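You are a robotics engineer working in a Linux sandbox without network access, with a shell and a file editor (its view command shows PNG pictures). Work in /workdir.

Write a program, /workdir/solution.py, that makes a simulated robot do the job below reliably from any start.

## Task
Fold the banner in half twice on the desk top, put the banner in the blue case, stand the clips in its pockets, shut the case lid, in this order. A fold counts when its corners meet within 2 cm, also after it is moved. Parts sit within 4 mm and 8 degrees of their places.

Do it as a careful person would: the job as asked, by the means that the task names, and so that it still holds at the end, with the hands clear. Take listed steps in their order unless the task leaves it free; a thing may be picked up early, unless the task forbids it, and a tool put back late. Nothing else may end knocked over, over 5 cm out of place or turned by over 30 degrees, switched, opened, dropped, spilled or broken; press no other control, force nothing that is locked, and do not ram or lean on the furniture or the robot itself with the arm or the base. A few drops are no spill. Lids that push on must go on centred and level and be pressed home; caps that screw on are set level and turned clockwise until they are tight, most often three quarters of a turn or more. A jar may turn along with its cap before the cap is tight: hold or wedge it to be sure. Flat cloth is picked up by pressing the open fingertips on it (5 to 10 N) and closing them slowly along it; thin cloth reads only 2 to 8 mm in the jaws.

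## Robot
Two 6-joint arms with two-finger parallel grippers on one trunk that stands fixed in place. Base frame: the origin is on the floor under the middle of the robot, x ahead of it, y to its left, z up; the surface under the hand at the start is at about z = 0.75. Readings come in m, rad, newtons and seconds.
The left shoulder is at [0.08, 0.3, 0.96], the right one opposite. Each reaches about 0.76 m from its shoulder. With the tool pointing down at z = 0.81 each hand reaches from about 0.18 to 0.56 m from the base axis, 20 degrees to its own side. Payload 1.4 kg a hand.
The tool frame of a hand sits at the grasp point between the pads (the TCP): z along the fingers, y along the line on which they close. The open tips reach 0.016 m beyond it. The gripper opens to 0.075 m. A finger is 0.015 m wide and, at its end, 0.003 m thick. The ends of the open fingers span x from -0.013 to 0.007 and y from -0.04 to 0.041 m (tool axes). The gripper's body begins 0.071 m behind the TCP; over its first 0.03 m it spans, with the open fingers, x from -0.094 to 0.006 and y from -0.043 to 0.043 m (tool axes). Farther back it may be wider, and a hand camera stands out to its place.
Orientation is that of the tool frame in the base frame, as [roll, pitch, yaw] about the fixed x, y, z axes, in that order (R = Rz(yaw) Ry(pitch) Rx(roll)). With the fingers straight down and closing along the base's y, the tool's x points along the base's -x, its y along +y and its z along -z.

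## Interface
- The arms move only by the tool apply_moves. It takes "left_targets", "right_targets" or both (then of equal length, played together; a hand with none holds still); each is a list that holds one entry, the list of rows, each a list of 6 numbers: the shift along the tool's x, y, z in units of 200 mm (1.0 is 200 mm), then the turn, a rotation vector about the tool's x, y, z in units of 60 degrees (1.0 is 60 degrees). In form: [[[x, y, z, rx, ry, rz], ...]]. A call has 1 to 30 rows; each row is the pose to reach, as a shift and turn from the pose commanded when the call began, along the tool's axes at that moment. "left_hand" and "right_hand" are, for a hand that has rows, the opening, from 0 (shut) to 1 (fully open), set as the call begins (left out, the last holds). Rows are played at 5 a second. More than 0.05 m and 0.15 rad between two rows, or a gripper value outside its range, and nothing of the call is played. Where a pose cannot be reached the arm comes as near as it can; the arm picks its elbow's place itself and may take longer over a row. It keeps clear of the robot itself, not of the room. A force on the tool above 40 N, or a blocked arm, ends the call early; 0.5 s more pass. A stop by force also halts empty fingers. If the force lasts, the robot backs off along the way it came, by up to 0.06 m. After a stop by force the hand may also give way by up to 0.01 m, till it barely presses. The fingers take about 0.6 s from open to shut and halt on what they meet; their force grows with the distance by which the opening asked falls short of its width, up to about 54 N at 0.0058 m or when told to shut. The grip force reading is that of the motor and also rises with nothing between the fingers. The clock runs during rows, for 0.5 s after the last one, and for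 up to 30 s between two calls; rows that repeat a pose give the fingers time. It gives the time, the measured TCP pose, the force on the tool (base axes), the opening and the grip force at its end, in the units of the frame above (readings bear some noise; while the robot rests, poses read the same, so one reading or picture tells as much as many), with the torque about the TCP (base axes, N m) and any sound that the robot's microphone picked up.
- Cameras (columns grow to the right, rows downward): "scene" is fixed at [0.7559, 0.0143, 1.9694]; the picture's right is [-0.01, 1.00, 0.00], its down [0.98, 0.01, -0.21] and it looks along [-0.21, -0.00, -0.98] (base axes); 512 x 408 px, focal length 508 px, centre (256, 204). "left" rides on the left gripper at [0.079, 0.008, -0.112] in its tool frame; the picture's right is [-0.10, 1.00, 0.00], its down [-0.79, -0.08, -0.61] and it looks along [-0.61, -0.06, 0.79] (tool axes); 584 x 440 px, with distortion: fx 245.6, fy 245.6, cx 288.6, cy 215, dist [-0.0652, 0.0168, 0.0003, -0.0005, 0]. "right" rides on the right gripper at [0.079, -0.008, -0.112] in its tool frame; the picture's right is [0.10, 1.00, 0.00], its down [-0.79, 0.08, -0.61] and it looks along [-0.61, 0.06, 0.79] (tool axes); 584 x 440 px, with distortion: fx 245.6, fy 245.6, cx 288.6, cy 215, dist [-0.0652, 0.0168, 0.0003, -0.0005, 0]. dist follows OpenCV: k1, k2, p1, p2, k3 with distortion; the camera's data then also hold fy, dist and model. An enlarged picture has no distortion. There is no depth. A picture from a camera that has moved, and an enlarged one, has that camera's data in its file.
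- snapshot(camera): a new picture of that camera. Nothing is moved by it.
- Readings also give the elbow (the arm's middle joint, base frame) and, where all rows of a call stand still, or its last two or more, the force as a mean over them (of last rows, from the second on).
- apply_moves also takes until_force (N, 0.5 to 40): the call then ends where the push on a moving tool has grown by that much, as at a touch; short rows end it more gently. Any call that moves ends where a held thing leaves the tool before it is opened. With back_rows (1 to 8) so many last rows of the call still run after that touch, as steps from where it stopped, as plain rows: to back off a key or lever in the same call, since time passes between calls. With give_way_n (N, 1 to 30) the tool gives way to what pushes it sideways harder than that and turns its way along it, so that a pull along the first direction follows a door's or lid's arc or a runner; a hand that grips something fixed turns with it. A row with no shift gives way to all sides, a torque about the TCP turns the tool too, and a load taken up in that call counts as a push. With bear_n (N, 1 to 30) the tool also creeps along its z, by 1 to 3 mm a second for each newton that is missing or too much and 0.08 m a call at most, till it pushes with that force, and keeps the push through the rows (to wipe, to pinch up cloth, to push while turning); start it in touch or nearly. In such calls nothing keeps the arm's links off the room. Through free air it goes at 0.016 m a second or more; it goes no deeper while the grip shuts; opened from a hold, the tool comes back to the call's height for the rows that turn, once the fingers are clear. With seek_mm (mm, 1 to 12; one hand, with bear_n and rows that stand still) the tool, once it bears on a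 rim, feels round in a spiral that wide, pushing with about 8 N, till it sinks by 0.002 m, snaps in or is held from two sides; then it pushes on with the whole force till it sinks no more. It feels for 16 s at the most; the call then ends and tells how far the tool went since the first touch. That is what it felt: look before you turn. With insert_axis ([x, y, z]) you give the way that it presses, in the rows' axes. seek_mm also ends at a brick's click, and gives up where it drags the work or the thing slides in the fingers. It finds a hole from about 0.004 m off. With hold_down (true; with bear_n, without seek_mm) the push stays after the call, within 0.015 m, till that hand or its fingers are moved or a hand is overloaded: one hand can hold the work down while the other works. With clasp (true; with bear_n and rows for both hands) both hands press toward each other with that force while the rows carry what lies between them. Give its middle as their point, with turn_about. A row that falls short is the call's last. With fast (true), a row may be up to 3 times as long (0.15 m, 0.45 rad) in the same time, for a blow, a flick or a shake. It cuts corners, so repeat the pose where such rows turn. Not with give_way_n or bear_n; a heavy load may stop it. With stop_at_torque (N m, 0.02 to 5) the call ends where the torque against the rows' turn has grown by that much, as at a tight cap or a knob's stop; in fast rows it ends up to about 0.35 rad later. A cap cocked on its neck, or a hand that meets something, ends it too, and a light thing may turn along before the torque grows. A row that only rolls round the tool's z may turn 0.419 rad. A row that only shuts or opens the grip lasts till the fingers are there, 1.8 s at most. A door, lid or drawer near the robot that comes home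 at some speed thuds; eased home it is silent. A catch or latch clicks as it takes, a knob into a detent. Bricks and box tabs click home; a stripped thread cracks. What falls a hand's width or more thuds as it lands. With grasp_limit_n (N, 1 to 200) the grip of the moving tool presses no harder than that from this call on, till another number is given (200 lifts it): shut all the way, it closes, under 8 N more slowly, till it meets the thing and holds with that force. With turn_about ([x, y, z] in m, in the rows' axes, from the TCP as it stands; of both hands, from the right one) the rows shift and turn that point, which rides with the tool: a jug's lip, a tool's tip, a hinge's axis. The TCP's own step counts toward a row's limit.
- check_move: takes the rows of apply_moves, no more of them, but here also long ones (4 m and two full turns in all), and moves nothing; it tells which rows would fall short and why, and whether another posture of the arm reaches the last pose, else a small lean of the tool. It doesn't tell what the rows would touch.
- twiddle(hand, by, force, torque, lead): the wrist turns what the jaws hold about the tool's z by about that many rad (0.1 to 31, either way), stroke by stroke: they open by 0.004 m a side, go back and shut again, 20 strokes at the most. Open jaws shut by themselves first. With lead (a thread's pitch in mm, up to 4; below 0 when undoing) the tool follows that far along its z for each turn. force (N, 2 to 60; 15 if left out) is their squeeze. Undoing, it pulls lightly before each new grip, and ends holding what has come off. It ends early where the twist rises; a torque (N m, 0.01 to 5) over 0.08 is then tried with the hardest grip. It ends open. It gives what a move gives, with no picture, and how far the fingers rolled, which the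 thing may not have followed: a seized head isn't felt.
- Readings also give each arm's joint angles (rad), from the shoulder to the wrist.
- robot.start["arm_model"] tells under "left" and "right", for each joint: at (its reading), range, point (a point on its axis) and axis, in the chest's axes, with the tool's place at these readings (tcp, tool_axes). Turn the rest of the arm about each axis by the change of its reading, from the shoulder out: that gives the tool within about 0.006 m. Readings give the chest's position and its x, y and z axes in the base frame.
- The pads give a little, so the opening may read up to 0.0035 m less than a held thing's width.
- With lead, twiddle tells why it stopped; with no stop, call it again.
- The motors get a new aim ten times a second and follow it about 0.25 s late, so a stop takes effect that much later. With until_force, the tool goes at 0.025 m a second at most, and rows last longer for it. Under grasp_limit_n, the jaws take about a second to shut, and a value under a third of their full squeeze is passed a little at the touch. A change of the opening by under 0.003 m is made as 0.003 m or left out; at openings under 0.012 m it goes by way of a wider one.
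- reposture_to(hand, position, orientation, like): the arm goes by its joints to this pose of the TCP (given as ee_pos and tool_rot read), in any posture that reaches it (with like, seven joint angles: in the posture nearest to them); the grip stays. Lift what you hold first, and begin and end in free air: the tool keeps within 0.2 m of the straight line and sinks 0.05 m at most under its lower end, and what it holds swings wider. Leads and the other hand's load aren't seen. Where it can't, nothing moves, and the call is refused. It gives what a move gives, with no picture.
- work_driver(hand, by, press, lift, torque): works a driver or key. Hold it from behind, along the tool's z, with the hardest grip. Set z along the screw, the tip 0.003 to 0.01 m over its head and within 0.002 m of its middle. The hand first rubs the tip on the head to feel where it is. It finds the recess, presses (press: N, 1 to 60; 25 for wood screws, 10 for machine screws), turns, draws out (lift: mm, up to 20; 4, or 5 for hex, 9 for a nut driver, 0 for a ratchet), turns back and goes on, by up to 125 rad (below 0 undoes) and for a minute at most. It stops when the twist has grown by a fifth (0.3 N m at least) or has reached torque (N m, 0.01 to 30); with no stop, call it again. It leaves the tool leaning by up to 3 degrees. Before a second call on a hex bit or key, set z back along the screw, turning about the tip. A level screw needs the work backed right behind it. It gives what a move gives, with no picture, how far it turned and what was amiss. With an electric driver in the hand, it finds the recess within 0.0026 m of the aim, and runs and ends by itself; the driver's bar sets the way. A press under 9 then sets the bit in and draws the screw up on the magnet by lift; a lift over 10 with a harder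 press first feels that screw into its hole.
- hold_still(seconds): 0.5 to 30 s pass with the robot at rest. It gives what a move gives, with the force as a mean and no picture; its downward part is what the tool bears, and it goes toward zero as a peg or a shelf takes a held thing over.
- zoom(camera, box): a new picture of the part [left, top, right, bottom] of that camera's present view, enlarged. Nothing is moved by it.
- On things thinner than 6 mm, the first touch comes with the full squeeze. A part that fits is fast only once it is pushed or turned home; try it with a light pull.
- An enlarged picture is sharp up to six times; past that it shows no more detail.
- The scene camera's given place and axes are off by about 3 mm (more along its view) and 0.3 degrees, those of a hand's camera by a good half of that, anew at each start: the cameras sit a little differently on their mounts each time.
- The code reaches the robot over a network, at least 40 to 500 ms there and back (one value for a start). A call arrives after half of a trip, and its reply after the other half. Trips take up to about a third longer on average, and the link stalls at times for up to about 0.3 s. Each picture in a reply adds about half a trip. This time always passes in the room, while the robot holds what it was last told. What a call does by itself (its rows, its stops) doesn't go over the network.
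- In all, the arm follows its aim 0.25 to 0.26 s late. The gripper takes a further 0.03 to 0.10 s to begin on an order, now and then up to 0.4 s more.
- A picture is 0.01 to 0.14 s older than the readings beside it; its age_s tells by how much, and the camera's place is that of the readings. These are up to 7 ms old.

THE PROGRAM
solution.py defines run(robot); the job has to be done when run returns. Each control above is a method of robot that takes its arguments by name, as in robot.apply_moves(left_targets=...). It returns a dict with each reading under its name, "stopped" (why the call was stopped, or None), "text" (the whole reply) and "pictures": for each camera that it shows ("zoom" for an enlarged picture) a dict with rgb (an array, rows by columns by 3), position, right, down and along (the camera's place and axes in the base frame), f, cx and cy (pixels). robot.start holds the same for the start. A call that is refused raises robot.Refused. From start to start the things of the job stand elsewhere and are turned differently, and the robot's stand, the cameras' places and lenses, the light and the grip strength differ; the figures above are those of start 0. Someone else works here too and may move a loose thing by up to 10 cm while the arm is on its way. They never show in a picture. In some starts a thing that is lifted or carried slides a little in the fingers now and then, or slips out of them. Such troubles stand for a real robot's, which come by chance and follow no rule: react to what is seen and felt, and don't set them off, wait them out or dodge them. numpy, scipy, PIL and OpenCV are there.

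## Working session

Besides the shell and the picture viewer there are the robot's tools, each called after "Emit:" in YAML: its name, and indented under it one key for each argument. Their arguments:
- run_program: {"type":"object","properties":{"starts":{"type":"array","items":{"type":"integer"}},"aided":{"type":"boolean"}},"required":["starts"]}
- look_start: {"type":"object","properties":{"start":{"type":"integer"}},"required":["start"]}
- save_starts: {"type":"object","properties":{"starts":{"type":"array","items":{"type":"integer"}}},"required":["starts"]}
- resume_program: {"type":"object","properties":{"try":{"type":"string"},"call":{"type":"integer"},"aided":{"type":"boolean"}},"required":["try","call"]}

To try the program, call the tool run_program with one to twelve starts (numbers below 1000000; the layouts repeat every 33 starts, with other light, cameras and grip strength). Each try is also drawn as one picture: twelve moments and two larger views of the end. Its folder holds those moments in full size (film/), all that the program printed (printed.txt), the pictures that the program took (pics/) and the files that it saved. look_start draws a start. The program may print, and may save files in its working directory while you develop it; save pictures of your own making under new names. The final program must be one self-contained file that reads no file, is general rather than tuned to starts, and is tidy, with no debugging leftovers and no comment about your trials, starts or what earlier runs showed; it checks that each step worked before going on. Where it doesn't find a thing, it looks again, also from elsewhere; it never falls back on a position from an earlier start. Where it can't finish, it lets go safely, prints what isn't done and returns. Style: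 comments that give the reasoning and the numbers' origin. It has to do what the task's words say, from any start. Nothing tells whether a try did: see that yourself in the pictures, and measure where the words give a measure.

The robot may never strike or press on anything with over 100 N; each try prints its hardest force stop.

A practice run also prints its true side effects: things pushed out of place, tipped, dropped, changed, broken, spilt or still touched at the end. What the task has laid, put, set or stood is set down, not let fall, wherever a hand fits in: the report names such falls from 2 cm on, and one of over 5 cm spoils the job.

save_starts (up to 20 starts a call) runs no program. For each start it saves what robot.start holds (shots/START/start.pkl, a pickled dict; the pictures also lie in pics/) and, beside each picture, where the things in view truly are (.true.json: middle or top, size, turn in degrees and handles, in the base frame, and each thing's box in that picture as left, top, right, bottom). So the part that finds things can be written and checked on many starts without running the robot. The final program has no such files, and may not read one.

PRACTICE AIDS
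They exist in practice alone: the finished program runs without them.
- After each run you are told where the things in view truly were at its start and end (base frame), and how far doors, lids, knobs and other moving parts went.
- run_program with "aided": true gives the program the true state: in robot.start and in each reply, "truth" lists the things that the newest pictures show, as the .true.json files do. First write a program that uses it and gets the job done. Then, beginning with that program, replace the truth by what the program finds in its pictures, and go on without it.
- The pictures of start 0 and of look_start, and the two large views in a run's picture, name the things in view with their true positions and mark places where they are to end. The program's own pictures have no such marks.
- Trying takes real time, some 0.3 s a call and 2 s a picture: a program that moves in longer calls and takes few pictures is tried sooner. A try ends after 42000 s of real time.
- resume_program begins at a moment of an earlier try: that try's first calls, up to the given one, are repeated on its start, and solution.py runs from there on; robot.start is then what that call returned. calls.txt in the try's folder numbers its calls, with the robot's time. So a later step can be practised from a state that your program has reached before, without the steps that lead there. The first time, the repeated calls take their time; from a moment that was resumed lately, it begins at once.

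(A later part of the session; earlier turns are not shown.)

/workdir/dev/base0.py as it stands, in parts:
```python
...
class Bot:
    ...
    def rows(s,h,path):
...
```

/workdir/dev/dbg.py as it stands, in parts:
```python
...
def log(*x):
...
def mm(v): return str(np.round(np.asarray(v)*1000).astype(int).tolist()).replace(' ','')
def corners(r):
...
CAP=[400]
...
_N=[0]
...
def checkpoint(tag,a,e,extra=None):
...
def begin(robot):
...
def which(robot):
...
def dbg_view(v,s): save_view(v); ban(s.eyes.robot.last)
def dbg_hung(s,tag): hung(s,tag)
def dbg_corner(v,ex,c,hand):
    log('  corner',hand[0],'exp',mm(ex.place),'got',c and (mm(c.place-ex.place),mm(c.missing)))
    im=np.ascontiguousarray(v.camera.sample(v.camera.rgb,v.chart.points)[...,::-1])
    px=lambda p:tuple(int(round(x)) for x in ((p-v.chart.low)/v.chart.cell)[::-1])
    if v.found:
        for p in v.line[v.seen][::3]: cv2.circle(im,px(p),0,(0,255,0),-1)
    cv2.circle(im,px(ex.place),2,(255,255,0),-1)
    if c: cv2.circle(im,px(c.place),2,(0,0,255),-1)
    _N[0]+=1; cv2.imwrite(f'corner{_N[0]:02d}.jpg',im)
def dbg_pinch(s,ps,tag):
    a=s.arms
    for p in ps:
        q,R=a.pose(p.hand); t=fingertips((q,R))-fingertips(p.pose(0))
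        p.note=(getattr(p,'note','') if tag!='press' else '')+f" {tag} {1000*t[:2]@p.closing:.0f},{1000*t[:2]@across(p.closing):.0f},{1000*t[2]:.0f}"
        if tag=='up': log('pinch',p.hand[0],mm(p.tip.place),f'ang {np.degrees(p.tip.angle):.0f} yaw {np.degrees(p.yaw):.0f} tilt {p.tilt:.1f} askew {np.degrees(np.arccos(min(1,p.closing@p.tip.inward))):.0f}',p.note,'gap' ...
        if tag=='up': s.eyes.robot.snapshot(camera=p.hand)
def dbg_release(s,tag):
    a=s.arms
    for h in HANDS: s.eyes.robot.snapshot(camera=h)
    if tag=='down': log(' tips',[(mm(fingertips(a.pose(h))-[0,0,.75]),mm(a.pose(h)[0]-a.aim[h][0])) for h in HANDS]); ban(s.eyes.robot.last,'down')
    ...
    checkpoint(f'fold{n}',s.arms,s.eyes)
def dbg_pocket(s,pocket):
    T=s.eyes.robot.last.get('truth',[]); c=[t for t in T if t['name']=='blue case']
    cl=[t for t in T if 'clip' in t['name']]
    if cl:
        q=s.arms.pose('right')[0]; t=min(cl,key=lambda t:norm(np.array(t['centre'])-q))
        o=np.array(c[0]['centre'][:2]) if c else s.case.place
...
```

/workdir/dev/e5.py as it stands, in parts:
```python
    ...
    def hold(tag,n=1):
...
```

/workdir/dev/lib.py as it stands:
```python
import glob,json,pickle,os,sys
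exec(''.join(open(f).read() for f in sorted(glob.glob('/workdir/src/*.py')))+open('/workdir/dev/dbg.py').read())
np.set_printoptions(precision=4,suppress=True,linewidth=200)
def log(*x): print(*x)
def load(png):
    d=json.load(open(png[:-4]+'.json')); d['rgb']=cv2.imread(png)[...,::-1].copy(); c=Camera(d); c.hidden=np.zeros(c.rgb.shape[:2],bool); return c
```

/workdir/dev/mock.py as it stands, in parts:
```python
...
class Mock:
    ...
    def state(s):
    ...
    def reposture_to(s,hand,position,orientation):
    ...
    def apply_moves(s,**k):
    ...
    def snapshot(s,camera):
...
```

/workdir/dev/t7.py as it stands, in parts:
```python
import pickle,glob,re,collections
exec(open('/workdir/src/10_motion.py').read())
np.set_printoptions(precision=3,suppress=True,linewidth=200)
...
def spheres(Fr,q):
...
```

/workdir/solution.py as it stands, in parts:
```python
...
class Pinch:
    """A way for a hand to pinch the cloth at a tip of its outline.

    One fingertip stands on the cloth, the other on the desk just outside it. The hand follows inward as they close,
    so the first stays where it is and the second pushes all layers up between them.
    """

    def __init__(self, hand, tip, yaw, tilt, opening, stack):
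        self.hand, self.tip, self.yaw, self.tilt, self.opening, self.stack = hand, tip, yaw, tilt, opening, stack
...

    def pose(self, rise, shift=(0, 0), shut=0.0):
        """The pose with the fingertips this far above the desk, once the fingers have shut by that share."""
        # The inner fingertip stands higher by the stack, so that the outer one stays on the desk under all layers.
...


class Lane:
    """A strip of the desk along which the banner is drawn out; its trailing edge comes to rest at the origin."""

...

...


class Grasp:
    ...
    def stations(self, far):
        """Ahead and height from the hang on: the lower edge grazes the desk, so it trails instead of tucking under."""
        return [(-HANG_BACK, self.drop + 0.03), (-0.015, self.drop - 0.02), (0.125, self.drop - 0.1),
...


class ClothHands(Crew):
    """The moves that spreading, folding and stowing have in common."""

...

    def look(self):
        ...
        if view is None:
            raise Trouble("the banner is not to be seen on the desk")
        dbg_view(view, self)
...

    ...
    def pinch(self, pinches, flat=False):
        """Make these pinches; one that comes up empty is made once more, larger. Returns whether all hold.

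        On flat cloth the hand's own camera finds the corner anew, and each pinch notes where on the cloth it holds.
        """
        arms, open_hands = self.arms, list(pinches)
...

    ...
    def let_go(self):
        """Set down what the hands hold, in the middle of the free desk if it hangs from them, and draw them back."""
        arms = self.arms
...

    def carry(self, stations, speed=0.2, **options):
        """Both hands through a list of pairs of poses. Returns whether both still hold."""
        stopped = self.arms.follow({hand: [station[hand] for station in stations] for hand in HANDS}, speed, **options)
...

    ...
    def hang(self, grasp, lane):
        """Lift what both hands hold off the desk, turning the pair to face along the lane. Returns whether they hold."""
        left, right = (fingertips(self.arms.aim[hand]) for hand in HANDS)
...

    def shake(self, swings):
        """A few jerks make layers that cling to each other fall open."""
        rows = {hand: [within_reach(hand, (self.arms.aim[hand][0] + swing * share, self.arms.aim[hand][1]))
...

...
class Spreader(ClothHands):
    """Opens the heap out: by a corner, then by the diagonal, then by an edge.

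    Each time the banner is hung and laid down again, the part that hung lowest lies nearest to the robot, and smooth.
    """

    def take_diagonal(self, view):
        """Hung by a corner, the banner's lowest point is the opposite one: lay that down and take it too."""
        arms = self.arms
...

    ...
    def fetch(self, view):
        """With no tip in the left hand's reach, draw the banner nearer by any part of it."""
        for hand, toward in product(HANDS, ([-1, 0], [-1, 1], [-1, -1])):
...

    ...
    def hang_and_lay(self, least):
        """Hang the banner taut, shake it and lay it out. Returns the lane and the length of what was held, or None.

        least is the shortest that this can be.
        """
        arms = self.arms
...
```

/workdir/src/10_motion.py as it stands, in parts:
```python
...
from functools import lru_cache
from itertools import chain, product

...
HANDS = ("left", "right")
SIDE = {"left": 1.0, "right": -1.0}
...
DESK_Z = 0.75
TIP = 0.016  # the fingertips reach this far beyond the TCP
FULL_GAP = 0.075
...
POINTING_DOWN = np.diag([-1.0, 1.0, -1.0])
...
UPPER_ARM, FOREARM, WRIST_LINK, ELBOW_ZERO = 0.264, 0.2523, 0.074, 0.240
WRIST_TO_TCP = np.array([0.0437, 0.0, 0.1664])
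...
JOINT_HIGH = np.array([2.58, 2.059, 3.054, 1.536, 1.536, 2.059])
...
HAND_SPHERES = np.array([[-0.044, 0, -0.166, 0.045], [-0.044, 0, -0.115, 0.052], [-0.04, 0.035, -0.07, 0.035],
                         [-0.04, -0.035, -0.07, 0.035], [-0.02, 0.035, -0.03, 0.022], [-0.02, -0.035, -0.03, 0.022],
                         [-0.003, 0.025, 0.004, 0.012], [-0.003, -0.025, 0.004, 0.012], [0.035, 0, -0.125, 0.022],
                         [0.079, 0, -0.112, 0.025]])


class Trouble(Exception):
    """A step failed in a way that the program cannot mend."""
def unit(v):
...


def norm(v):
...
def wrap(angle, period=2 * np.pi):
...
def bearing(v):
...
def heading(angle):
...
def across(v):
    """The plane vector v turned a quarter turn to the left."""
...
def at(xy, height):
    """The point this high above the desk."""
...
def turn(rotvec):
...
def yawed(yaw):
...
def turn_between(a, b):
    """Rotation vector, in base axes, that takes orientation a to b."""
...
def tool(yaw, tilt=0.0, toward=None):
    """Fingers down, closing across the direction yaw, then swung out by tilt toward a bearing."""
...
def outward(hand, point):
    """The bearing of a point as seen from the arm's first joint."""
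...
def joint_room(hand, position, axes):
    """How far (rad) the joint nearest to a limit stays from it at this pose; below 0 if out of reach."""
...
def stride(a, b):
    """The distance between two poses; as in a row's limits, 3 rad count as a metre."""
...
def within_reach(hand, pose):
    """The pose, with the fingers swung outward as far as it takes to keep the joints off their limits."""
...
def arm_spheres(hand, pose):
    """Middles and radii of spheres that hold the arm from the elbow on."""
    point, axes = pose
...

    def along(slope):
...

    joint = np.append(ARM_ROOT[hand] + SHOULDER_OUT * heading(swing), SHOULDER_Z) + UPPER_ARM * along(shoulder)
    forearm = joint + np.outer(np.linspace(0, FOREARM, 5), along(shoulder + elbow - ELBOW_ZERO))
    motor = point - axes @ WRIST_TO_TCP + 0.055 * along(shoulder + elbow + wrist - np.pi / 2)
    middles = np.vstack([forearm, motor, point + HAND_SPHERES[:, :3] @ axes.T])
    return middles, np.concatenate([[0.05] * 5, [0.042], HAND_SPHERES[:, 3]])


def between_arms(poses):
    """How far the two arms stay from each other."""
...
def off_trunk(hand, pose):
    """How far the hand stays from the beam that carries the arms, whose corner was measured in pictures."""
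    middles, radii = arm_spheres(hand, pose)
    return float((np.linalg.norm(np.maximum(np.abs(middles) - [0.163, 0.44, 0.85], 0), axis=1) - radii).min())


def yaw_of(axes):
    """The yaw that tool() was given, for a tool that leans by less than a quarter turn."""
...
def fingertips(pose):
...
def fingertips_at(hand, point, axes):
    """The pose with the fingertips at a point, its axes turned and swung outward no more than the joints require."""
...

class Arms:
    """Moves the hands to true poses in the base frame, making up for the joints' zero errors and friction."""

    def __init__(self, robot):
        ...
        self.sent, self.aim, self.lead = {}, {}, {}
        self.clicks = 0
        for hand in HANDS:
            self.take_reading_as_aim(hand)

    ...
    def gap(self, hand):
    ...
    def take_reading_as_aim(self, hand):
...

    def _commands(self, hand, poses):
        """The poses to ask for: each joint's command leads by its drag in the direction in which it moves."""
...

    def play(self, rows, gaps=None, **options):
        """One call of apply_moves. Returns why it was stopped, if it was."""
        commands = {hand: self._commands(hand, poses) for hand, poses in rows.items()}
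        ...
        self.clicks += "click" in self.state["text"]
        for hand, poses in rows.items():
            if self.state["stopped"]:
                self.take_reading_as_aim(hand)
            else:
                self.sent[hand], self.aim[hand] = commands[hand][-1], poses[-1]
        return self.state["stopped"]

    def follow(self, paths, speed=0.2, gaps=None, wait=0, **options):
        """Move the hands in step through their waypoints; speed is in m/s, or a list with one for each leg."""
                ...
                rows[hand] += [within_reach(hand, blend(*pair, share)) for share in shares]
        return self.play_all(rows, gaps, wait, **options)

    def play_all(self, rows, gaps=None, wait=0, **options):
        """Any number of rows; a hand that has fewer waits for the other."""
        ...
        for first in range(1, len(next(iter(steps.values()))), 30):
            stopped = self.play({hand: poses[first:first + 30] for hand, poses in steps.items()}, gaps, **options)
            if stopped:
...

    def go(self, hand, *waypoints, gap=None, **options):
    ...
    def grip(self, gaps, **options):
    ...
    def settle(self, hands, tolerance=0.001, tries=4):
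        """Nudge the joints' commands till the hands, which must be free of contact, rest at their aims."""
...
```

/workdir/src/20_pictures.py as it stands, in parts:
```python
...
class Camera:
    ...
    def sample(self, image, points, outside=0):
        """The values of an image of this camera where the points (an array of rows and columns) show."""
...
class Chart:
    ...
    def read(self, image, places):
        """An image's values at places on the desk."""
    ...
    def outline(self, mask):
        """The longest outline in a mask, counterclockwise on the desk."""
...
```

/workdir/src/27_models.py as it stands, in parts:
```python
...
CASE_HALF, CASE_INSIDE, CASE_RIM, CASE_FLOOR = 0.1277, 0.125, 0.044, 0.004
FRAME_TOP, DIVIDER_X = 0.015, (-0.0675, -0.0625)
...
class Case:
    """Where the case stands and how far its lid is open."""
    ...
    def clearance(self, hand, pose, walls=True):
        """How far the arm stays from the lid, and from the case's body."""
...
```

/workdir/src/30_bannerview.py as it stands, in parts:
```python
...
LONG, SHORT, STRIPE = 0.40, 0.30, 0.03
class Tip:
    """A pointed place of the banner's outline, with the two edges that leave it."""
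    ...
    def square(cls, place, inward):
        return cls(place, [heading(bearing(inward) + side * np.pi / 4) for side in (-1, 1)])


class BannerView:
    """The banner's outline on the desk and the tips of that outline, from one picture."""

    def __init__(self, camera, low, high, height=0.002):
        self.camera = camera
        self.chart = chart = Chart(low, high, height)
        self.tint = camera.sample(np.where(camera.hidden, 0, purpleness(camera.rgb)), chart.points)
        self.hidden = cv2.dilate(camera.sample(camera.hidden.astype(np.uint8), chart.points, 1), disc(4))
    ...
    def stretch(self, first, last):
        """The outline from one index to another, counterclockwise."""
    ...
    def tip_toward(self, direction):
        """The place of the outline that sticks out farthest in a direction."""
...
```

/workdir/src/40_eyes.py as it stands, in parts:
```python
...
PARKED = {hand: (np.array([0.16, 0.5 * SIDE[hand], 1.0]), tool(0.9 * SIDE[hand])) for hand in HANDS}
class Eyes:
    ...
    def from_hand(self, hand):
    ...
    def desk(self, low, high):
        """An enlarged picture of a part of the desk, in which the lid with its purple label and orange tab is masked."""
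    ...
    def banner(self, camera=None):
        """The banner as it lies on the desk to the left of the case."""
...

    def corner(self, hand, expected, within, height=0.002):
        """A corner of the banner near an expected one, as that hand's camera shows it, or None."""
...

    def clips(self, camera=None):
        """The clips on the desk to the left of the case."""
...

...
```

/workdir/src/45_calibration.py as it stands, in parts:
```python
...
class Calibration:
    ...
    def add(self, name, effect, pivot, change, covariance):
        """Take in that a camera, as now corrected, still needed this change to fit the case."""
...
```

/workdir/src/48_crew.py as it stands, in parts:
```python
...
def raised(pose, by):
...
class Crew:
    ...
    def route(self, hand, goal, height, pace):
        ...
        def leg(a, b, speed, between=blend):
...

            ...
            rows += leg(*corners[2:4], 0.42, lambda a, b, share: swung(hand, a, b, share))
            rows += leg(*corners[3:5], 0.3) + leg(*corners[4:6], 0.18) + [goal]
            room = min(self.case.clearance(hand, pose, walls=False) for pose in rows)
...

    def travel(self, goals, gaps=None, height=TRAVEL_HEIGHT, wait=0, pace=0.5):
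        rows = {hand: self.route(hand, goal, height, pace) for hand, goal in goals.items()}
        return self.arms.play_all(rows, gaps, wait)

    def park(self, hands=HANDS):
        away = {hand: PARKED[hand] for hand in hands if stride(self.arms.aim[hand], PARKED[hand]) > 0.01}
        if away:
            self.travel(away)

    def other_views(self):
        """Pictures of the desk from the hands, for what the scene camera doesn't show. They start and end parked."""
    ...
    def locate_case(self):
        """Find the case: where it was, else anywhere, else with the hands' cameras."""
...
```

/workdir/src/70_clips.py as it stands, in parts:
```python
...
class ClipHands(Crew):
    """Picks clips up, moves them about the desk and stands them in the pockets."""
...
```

View /workdir/v/a.png

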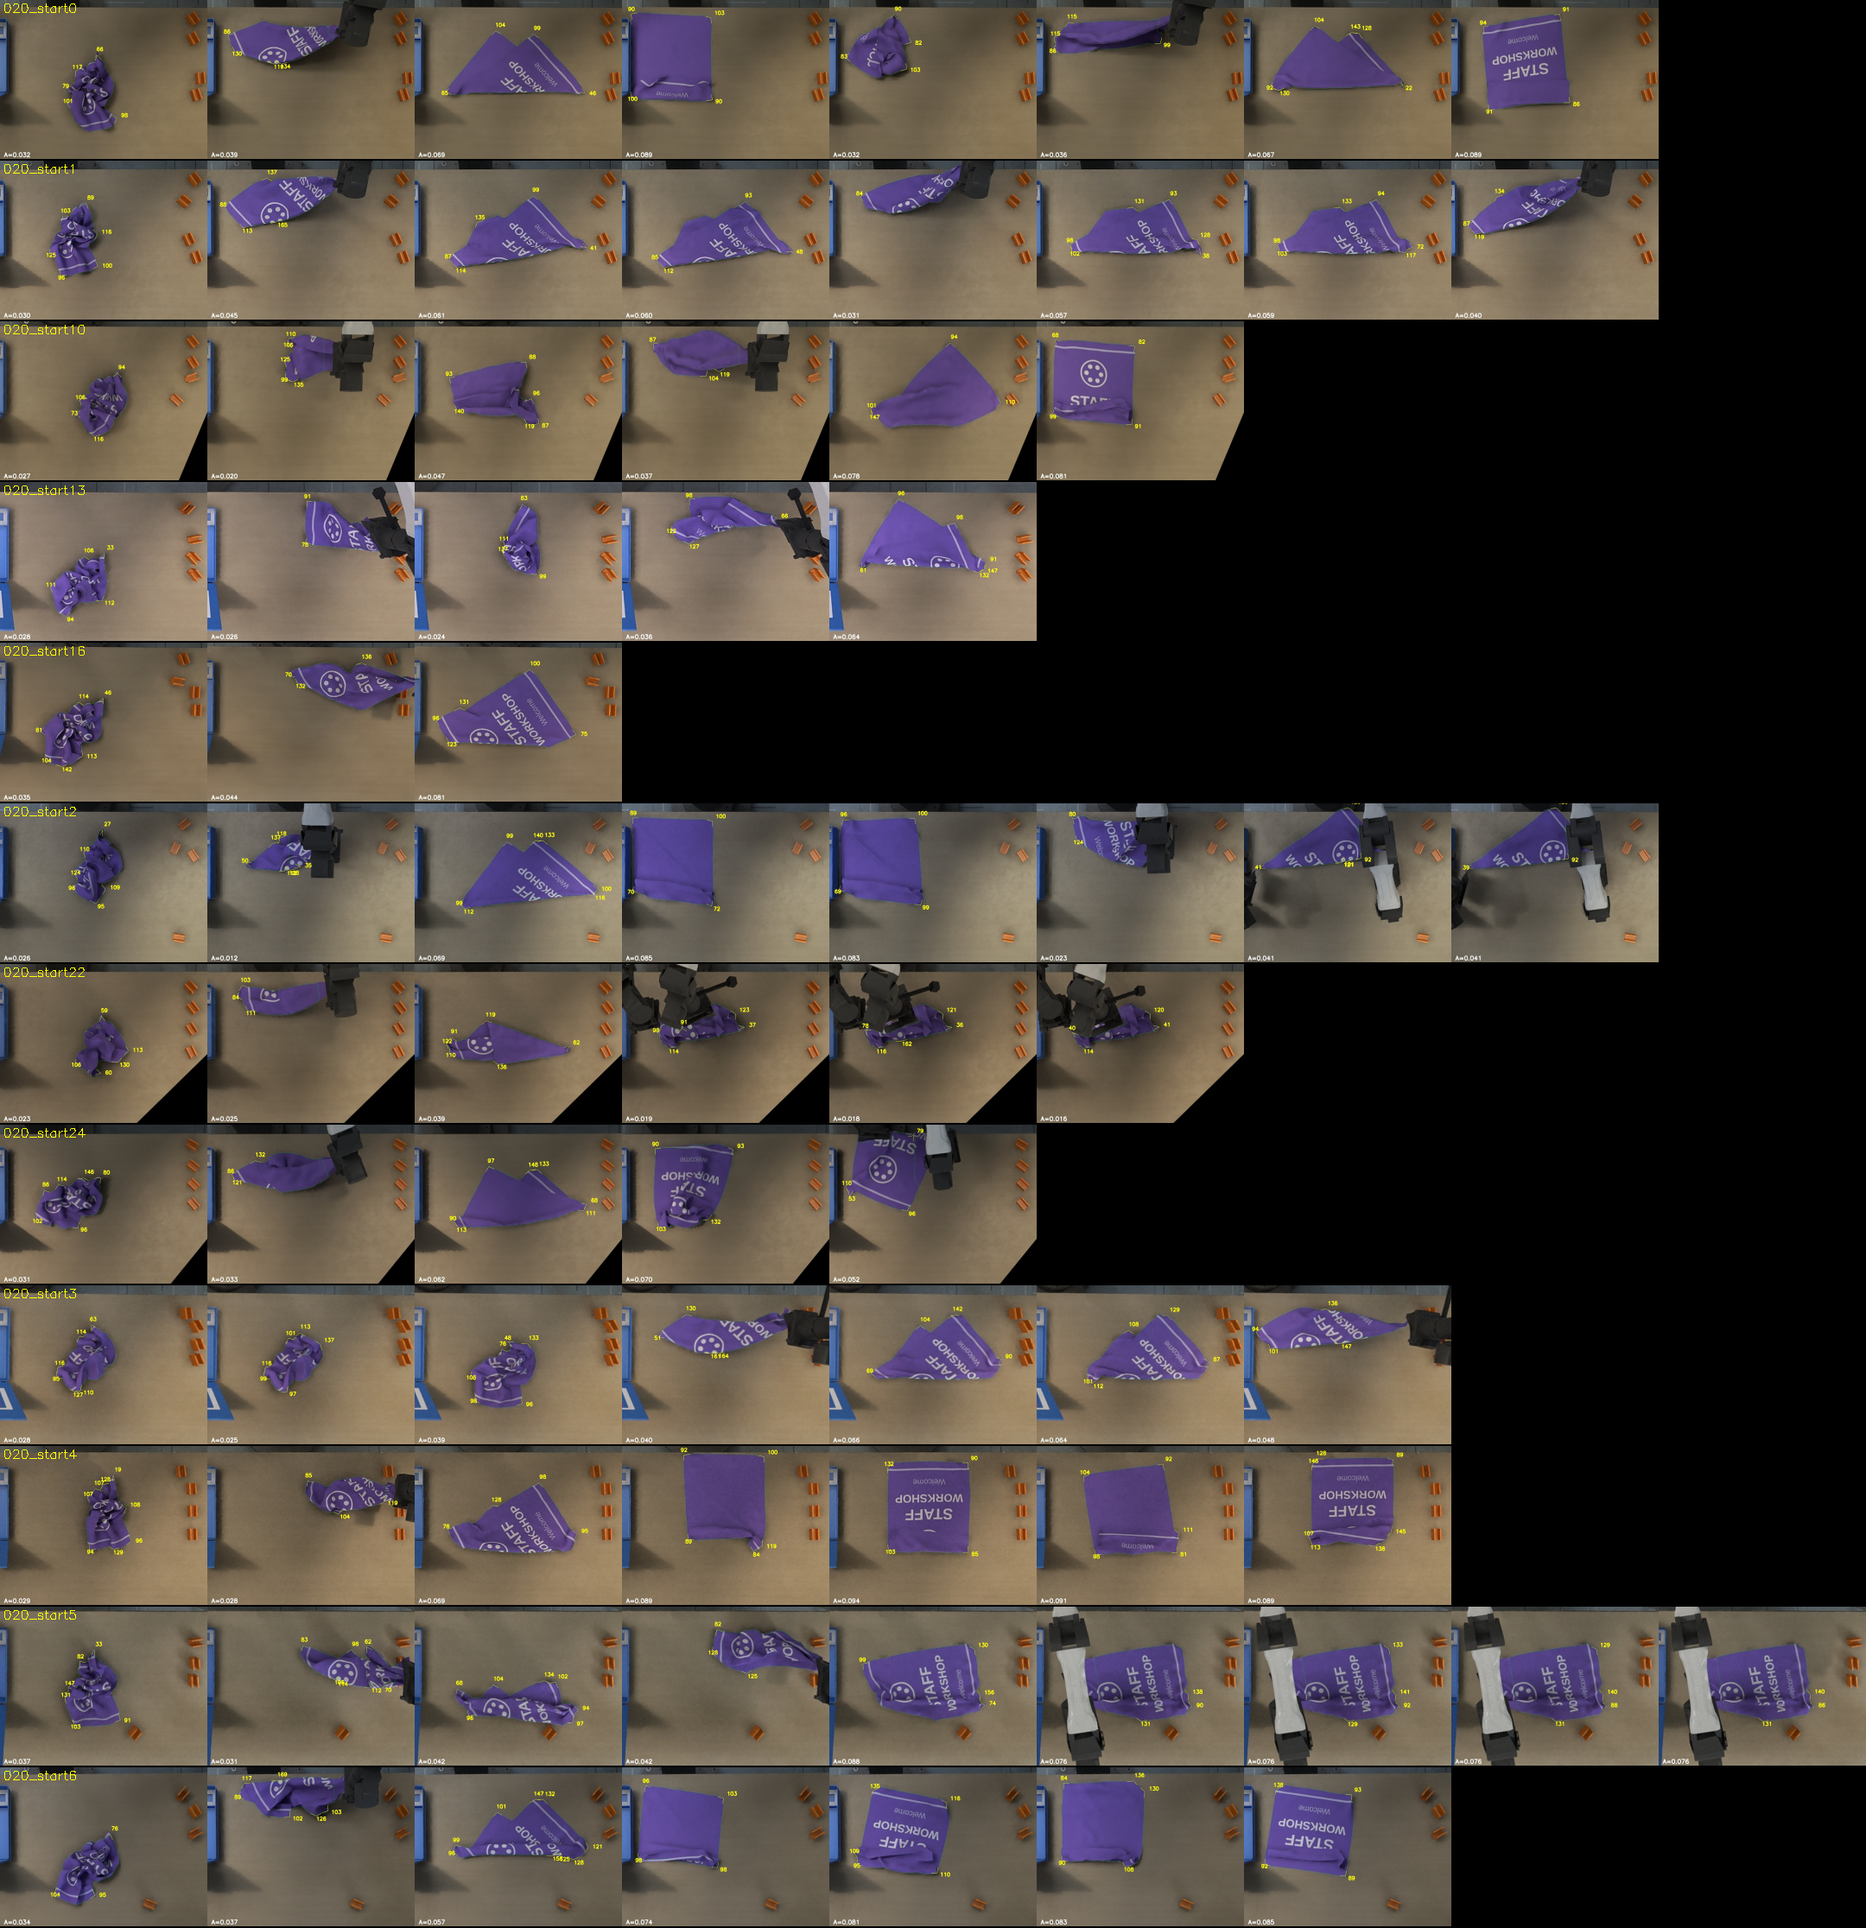

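```bash
cd /workdir && cp -r src src_v1 && python3 - <<'P'
import re
def sub(f,a,b,n=1):
    s=open(f).read(); assert s.count(a)>=1,(f,a); open(f,'w').write(s.replace(a,b) if n==0 else s.replace(a,b,n))
f='src/10_motion.py'
sub(f,'''    forearm = joint + np.outer(np.linspace(0, FOREARM, 5), along(shoulder + elbow - ELBOW_ZERO))
    motor = point - axes @ WRIST_TO_TCP + 0.055 * along(shoulder + elbow + wrist - np.pi / 2)
    middles = np.vstack([forearm, motor, point + HAND_SPHERES[:, :3] @ axes.T])
    return middles, np.concatenate([[0.05] * 5, [0.042], HAND_SPHERES[:, 3]])
''','''    forearm = joint + np.outer(np.linspace(0, FOREARM, 5), along(shoulder + elbow - ELBOW_ZERO))
    motor = point - axes @ WRIST_TO_TCP + 0.055 * along(shoulder + elbow + wrist - np.pi / 2)
    middles = np.vstack([forearm, motor, point + HAND_SPHERES[:, :3] @ axes.T, joint - 0.1 * along(shoulder)])
    return middles, np.concatenate([[0.065] + [0.05] * 4, [0.042], HAND_SPHERES[:, 3], [0.045]])
''')
sub(f,'"""Middles and radii of spheres that hold the arm from the elbow on."""','"""Middles and radii of spheres that hold the arm from the middle of the upper arm on."""')
sub(f,'''    """How far the hand stays from the beam that carries the arms, whose corner was measured in pictures."""''','''    """How far the hand stays from the beam that carries the arms, whose size is that which check_move keeps off."""''')
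sub(f,'[0.163, 0.44, 0.85]','[0.166, 0.44, 0.871]')
sub(f,'''[0.079, 0, -0.112, 0.025]])
''','''[0.079, 0, -0.112, 0.025]])
# The robot refuses poses that it reckons too near to itself; these margins cover how its reckoning differs from the spheres.
ARM_ROOM, TRUNK_ROOM = 0.02, 0.015
''')
sub(f,'''class Arms:
''','''def both_at(places, axes):
    """Poses for both hands' fingertips at these places, leaning apart as far as the arms need room."""
    pivot = np.append(across(unit((places["left"] - places["right"])[:2])), 0)
    best, most = None, -np.inf
    for lean in np.arange(0, 0.71, 0.1):
        poses = {hand: fingertips_at(hand, places[hand], turn(pivot * lean * SIDE[hand]) @ axes[hand]) for hand in HANDS}
        room = between_arms(poses)
        if room > ARM_ROOM:
            return poses
        if room > most:
            best, most = poses, room
    return best


class Arms:
''')
sub(f,'''        self.clicks = 0
''','''        self.clicks, self.adrift = 0, set()
''')
sub(f,'''    def _commands(self''','''    def regain(self, hand):
        """Rows count from the commanded pose, which is unknown after a row fell short: this sets it anew, in free air."""
        if hand in self.adrift:
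            point, axes = self.sent[hand]
            self.state = self.robot.reposture_to(hand=hand, position=point.tolist(), like=list(self.state[hand + "_joint angles"]),
                                                 orientation=Rotation.from_matrix(axes).as_euler("xyz").tolist())
            self.adrift.remove(hand)

    def _commands(self''')
sub(f,'''    def play(self, rows, gaps=None, **options):
        """One call of apply_moves. Returns why it was stopped, if it was."""''','''    def _play(self, rows, gaps=None, **options):
        """One call of apply_moves. Returns why it ended early, if it did."""''')
sub(f,'''        for hand, poses in rows.items():
            if self.state["stopped"]:
                self.take_reading_as_aim(hand)
            else:
                self.sent[hand], self.aim[hand] = commands[hand][-1], poses[-1]
        return self.state["stopped"]
''','''        stopped = self.state["stopped"]
        if "out of reach" in self.state["text"]:
            stopped = "a row fell short"
            self.adrift |= set(rows)
        for hand, poses in rows.items():
            if stopped:
                self.take_reading_as_aim(hand)
            else:
                self.sent[hand], self.aim[hand] = commands[hand][-1], poses[-1]
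        return stopped
''')
sub(f,'return self.play_all(rows, gaps, wait, **options)','return self.play(rows, gaps, wait, **options)')
sub(f,'def play_all(self','def play(self')
sub(f,'stopped = self.play({hand: poses[first','stopped = self._play({hand: poses[first')
f='src/48_crew.py'
sub(f,'leg(*corners[4:6], 0.18) + [goal]','leg(*corners[4:6], 0.18) + [within_reach(hand, goal)]')
sub(f,'''        return self.arms.play_all(rows, gaps, wait)

    def park(self, hands=HANDS):
        away = {hand: PARKED[hand] for hand in hands if stride(self.arms.aim[hand], PARKED[hand]) > 0.01}
        if away:
            self.travel(away)
''','''        return self.arms.play(self.in_turn(rows) if len(rows) == 2 else rows, gaps, wait)

    def in_turn(self, rows):
        """Both hands' rows, with one hand setting off later if the arms would otherwise meet on the way."""
        def room(rows):
            count = max(map(len, rows.values()))
            return min(between_arms({hand: poses[min(k, len(poses) - 1)] for hand, poses in rows.items()}) for k in range(count))

        orders = [{**rows, hand: [self.arms.aim[hand]] * delay + rows[hand]} for delay in (0, 3, 6, 12, 24) for hand in HANDS]
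        return max(orders, key=lambda order: round(min(room(order), ARM_ROOM + 0.01), 2))

    def park(self, hands=HANDS):
        """Draw the hands back; should that be stopped, they go one by one."""
        for group in [hands] + [[hand] for hand in 2 * tuple(hands)]:
            away = {hand: PARKED[hand] for hand in group if stride(self.arms.aim[hand], PARKED[hand]) > 0.01}
            if away:
                self.travel(away)
        for hand in hands:
            if stride(self.arms.aim[hand], PARKED[hand]) > 0.01:
                raise Trouble(f"the {hand} arm is blocked")
            self.arms.regain(hand)
''')
P
grep -n "play_all" src/*.py; grep -h "out of reach" runs/021_*/log.txt | head -5; python3 -c "
import pickle;d=pickle.load(open('shots/0/start.pkl','rb'));print(d['left_joint angles'])"; grep -h "joints allow" runs/021_start1/log.txt | head -2
```

```text
src/50_cloth.py:222:        self.arms.play_all(rows, wait=6)
[21.5|87] TEXT 19 right hand out of reach, approached as far as the arm can: row 14 (row 14: the arm would meet the other arm; short by 0.023 m and 0.035 rad) left joints allow a turn about the tool's z of: [2.269, -1.92] right joints allow a turn about the tool's z of: [2.269, -1.92] stops so far: 1
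right hand out of reach, approached as far as the arm can: row 14 (row 14: the arm would meet the other arm; short by 0.023 m and 0.035 rad)
[23.5|94] TEXT 19 right hand out of reach, approached as far as the arm can: row 10 (row 10: the arm would meet the other arm; short by 0.004 m and 0.017 rad) left joints allow a turn about the tool's z of: [0.0, -1.92] right joints allow a turn about the tool's z of: [2.793, 0.0]
right hand out of reach, approached as far as the arm can: row 10 (row 10: the arm would meet the other arm; short by 0.004 m and 0.017 rad)
[26.1|105] TEXT 20 right hand out of reach, approached as far as the arm can: row 12 (row 12: joint 4 at its end (1 is at the shoulder); short by 0.021 m and 0.105 rad) left joints allow a turn about the tool's z of: [1.92, -2.443] right joints allow a turn about the tool's z of: [2.269, -1.92]
[0.0, 0.469, 0.0, 1.634, 1.037, 1.573, -0.009]
[0.0|4] TEXT 1 left joints allow a turn about the tool's z of: [1.92, -2.443] right joints allow a turn about the tool's z of: [2.443, -1.92]
[2.0|13] TEXT 5 right joints allow a turn about the tool's z of: [2.269, -2.094]
```

```bash
cd /workdir && cat > src/50_cloth.py <<'E'
# ---------------------------------------------------------------------------------------------
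# Handling cloth
# ---------------------------------------------------------------------------------------------

PINCH_DEPTH = 0.02  # the arm gives about 0.4 N for each millimetre, so this presses with some 8 N
LAYER = 0.002  # what each layer adds to a stack's height
HANG_BACK = 0.065  # the banner hangs this far before the place to which its lower edge is drawn
# Kinds of pinch: the angles from a tip's inward direction at which the fingers may close, how far they may be off, the opening.
# A small pinch aslant of the edges can leave a corner creased over, so such a pinch is made large.
ROUGH = ((0.0,), 0.95, 0.07)
SPIKE = ((np.pi / 2,), 0.6, 0.06)
EDGEWISE = ((-np.pi / 4, np.pi / 4), 0.2, 0.055)
SCOOP = ((0.0,), 0.0, 0.07)
GATHER = ((np.pi / 2,), 0.2, 0.055)


class Pinch:
    """A way for a hand to pinch the cloth at a tip of its outline.

    One fingertip stands on the cloth, the other on the desk just outside it. The hand follows inward as they close,
    so the first stays where it is and the second pushes all layers up between them.
    Closing across a tip, the hand stays where it is.
    """

    def __init__(self, hand, tip, yaw, tilt, opening, stack):
        self.hand, self.tip, self.yaw, self.tilt, self.opening, self.stack = hand, tip, yaw, tilt, opening, stack
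        closing = across(heading(yaw))
        self.closing = closing if closing @ tip.inward >= 0 else -closing
        straight = self.closing @ tip.inward
        self.scoop = min(1.0, np.sqrt(2) * straight)
        # The fingers' middle keeps 16 mm inside an edge along which they close, the outer one 7 mm outside the one it pushes.
        aside = min(0.016 / np.sin(tip.angle / 2), 0.036) * (tip.inward - straight * self.closing)
        self.inset = self.scoop * (opening / 2 - 0.007) * self.closing + aside
        self.sweep = self.scoop * opening / 2 * self.closing
        self.cost, self.slip = 0.0, np.zeros(2)

    @property
    def anchor(self):
        """The place on the cloth that the fingertips hold."""
        return self.tip.place + self.inset + self.sweep + self.slip

    def keep_behind(self, edge):
        """Move in so that no finger goes over the desk's edge, where it would catch. Returns by how much."""
        short = max(0.0, edge + 0.015 + abs(self.closing[0]) * self.opening / 2 - self.tip.place[0] - self.inset[0])
        self.inset = self.inset + [short, 0]
        return short

    def pose(self, rise, shift=(0, 0), shut=0.0):
        """The pose with the fingertips this far above the desk, once the fingers have shut by that share."""
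        # The inner fingertip stands higher by the stack, so that the outer one stays on the desk under all layers.
        lean = self.scoop * self.stack / max(self.opening * (1 - shut), 0.02)
        axes = turn(np.append(-across(self.closing), 0) * lean) @ tool(self.yaw, self.tilt)
        return at(self.tip.place + self.inset + shift + shut * self.sweep, rise) - TIP * axes[:, 2], axes


class Lane:
    """A strip of the desk along which the banner is drawn out; its trailing edge comes to rest at the origin."""

    def __init__(self, origin, slant, cost=0.0):
        self.origin, self.slant, self.cost = np.array(origin), slant, cost
        self.ahead, self.left = heading(slant), across(heading(slant))

    @classmethod
    def behind(cls, tips):
        """The lane that starts at an end of the banner, given as its left and right tip."""
        return cls((tips[0].place + tips[1].place) / 2, bearing(tips[0].place - tips[1].place) - np.pi / 2)

    def point(self, ahead, left=0.0):
        return self.origin + ahead * self.ahead + left * self.left

    def local(self, way):
        return np.array([way @ self.ahead, way @ self.left])

    def corner(self, ahead, left):
        """The corner there of a rectangle that lies in the lane from its origin on."""
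        return Tip.square(self.point(ahead, left), (-1 if ahead else 1) * self.ahead - np.sign(left) * self.left)


class Grasp:
    """Both hands holding the banner: their axes in a lane along x, how far left of its middle each is, the cloth's drop."""

    def __init__(self, axes, lefts, drop):
        self.axes, self.lefts, self.drop = axes, lefts, drop

    @classmethod
    def of(cls, pinches, length):
        """The grasp that keeps these pinches as they are to the cloth, which is this long behind their tips."""
        end = Lane.behind([p.tip for p in pinches])
        holds = {p.hand: end.local(p.anchor - end.origin) for p in pinches}
        return cls({p.hand: tool(p.yaw - end.slant, p.tilt) for p in pinches},
                   {hand: left - 0.001 * SIDE[hand] for hand, (_, left) in holds.items()},
                   length - np.mean([ahead for ahead, _ in holds.values()]))

    def turned(self, slant):
        return {hand: yawed(slant) @ axes for hand, axes in self.axes.items()}

    def poses(self, lane, ahead, height):
        return both_at({hand: at(lane.point(ahead, left), height) for hand, left in self.lefts.items()}, self.turned(lane.slant))

    def grazing(self):
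        """Ahead and height from the hang on: the lower edge grazes the desk, so it trails instead of tucking under."""
        return [(-HANG_BACK, self.drop + 0.03), (-0.015, self.drop - 0.02), (0.125, self.drop - 0.1)]


class ClothPlanner(Crew):
    """Chooses pinches and lanes that the arms can manage. Costs count roughly in radians of awkwardness."""

    def pinch_choices(self, hand, tip, kind=None, layers=1):
        """The pinches that the arm can make at a tip, best first. A narrow tip is simply taken between the fingers."""
        askews, slack, opening = kind or (ROUGH if tip.angle > np.radians(50) else SPIKE)
        out, choices = outward(hand, tip.place), []
        offs = np.linspace(-slack, slack, 2 * round(slack / 0.2) + 1)
        for askew, off, side in product(askews, offs, (-1, 1)):
            yaw = out + wrap(bearing(tip.inward) + askew + off + side * np.pi / 2 - out)
            for tilt in (0, 0.15, 0.3, 0.45, 0.6, 0.75, -0.2, -0.4) if abs(yaw - out) < JOINT_HIGH[5] else ():
                pinch = Pinch(hand, tip, yaw, tilt, opening, layers * LAYER)
                pinch.cost = abs(off) / (slack + 0.1) + 0.2 * abs(yaw - out) + 2 * abs(tilt) + 40 * pinch.keep_behind(self.edge)
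                if self.can_make(pinch):
                    choices.append(pinch)
        return sorted(choices, key=lambda pinch: pinch.cost)

    def can_make(self, pinch):
        hand, down = pinch.hand, pinch.pose(0)
        return (all(joint_room(hand, *pose) > 0.08 for pose in (pinch.pose(-0.015, shut=1), pinch.pose(0.04), down))
                and off_trunk(hand, pinch.pose(-PINCH_DEPTH)) > TRUNK_ROOM - 0.005 and self.case.clearance(hand, down) > 0.01
                and min(self.case.clearance(hand, pose, walls=False) for pose in (down, pinch.pose(0.1))) > 0.03)

    def pairs(self, tips, kind=None, layers=1):
        """The two hands' pinches at these tips that leave room between the arms, best first, one for each pair of yaws."""
        choices, yaws = [self.pinch_choices(hand, tip, kind, layers) for hand, tip in zip(HANDS, tips)], set()
        for pair in sorted(product(*choices), key=pinching_cost)[:1500]:
            if (pair[0].yaw, pair[1].yaw) not in yaws and all(
                    between_arms({p.hand: p.pose(rise, shut=shut) for p in pair}) > ARM_ROOM for rise, shut in ((0, 1), (0.05, 0))):
                yaws.add((pair[0].yaw, pair[1].yaw))
                yield pair

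    def best_pair(self, ends, kind=None, layers=1):
        """The best pinches at any of these pairs of tips, or None."""
        return min((pair for tips in ends for pair in islice(self.pairs(tips, kind, layers), 1)), key=pinching_cost, default=None)

    def lanes(self, width, depth, slants, rest=0.07):
        """Lanes between the case and the row of clips for a cloth this large; rest is its distance from the desk's edge."""
        beside, lanes = self.case.place[1] + CASE_HALF, []
        for slant in slants:
            spots = np.array([Lane([0, 0], slant).point(*spot) for spot in product((0, depth), (-width / 2, width / 2))])
            for apart in np.arange(0.04, max(0.59 - np.ptp(spots[:, 1]), 0.05), 0.03):
                # Nearer to the robot than 0.3 m, the hands' cameras would meet its beam.
                origin = [max(self.edge + rest, 0.3), beside + apart] - spots.min(0)
                lanes.append(Lane(origin, slant, 12 * max(0.0, 0.1 - apart) + 0.2 * abs(slant)))
        return sorted(lanes, key=lambda lane: lane.cost)

    def strain(self, grasp, lane, ahead, height):
        """What a station costs: much where room is lacking, and a little where the hands have to leave the grasp's axes."""
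        poses = grasp.poses(lane, ahead, height)
        lacks, bent = [ARM_ROOM - between_arms(poses)], 0.0
        for hand, axes in grasp.turned(lane.slant).items():
            pose = poses[hand]
            lacks += [TRUNK_ROOM - off_trunk(hand, pose), 0.1 * (0.05 - joint_room(hand, *pose)),
                      0.03 - self.case.clearance(hand, pose, walls=False), 0.015 - self.case.clearance(hand, pose)]
            bent += norm(turn_between(pose[1], axes))
        return 200 * np.maximum(lacks, 0).sum() + bent * (1.5 if height < 0.03 else 0.2)

    def best_lane(self, grasp, lanes, stations, onward, least=np.inf):
        """The cheapest lane, or None if none costs under least, and its cost; onward tells that of the next step there."""
        best = None
        for lane in lanes:
            cost = lane.cost
            for station in stations:
                cost += self.strain(grasp, lane, *station) if cost < least else 0
            cost += onward(lane) if cost < least else 0
            if cost < least:
                best, least = lane, cost
        return best, least


def pinching_cost(pinches):
    return sum(pinch.cost for pinch in pinches) if pinches else 10.0


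class ClothHands(ClothPlanner):
    """The moves that spreading, folding and stowing have in common."""

    def holds(self, hand, least=0.0004):
        """Shut on nothing the jaws read up to 1 mm, mostly 0; a layer adds about 0.8 mm."""
        return least < self.arms.gap(hand) < 0.025

    def look(self):
        self.park()
        views = map(self.eyes.banner, chain([None], self.other_views()))
        view = next((view for view in views if view.found), None)
        if view is None:
            raise Trouble("the banner is not to be seen on the desk")
        dbg_view(view, self)
        return view

    def pinch(self, pinches, flat=False):
        """Make these pinches; one that comes up empty is made once more, larger. Returns whether all hold.

        On flat cloth the hand's own camera finds the corner anew.
        """
        arms, open_hands = self.arms, list(pinches)
        if self.travel({p.hand: p.pose(0.04) for p in pinches}, {p.hand: p.opening for p in pinches}, 0.12, wait=1):
            return False
        for _ in range(2):
            for p in open_hands if flat else ():
                corner = self.eyes.banner_near(p.hand, p.tip.place, p.stack).corner(p.tip, 0.025)
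                dbg_corner(p.tip, corner, p.hand)
                p.tip = corner or p.tip
            if self._press_and_close(open_hands):
                return False
            open_hands = [p for p in open_hands if not self.holds(p.hand, 0.0011)]
            if not open_hands:
                return True
            for p in open_hands:
                vars(p).update(vars(Pinch(p.hand, p.tip, p.yaw, p.tilt, min(p.opening + 0.015, FULL_GAP), p.stack)))
                p.inset = p.inset + (0 if flat else 0.012) * p.tip.inward
                p.keep_behind(self.edge)
            arms.grip({p.hand: p.opening for p in open_hands})
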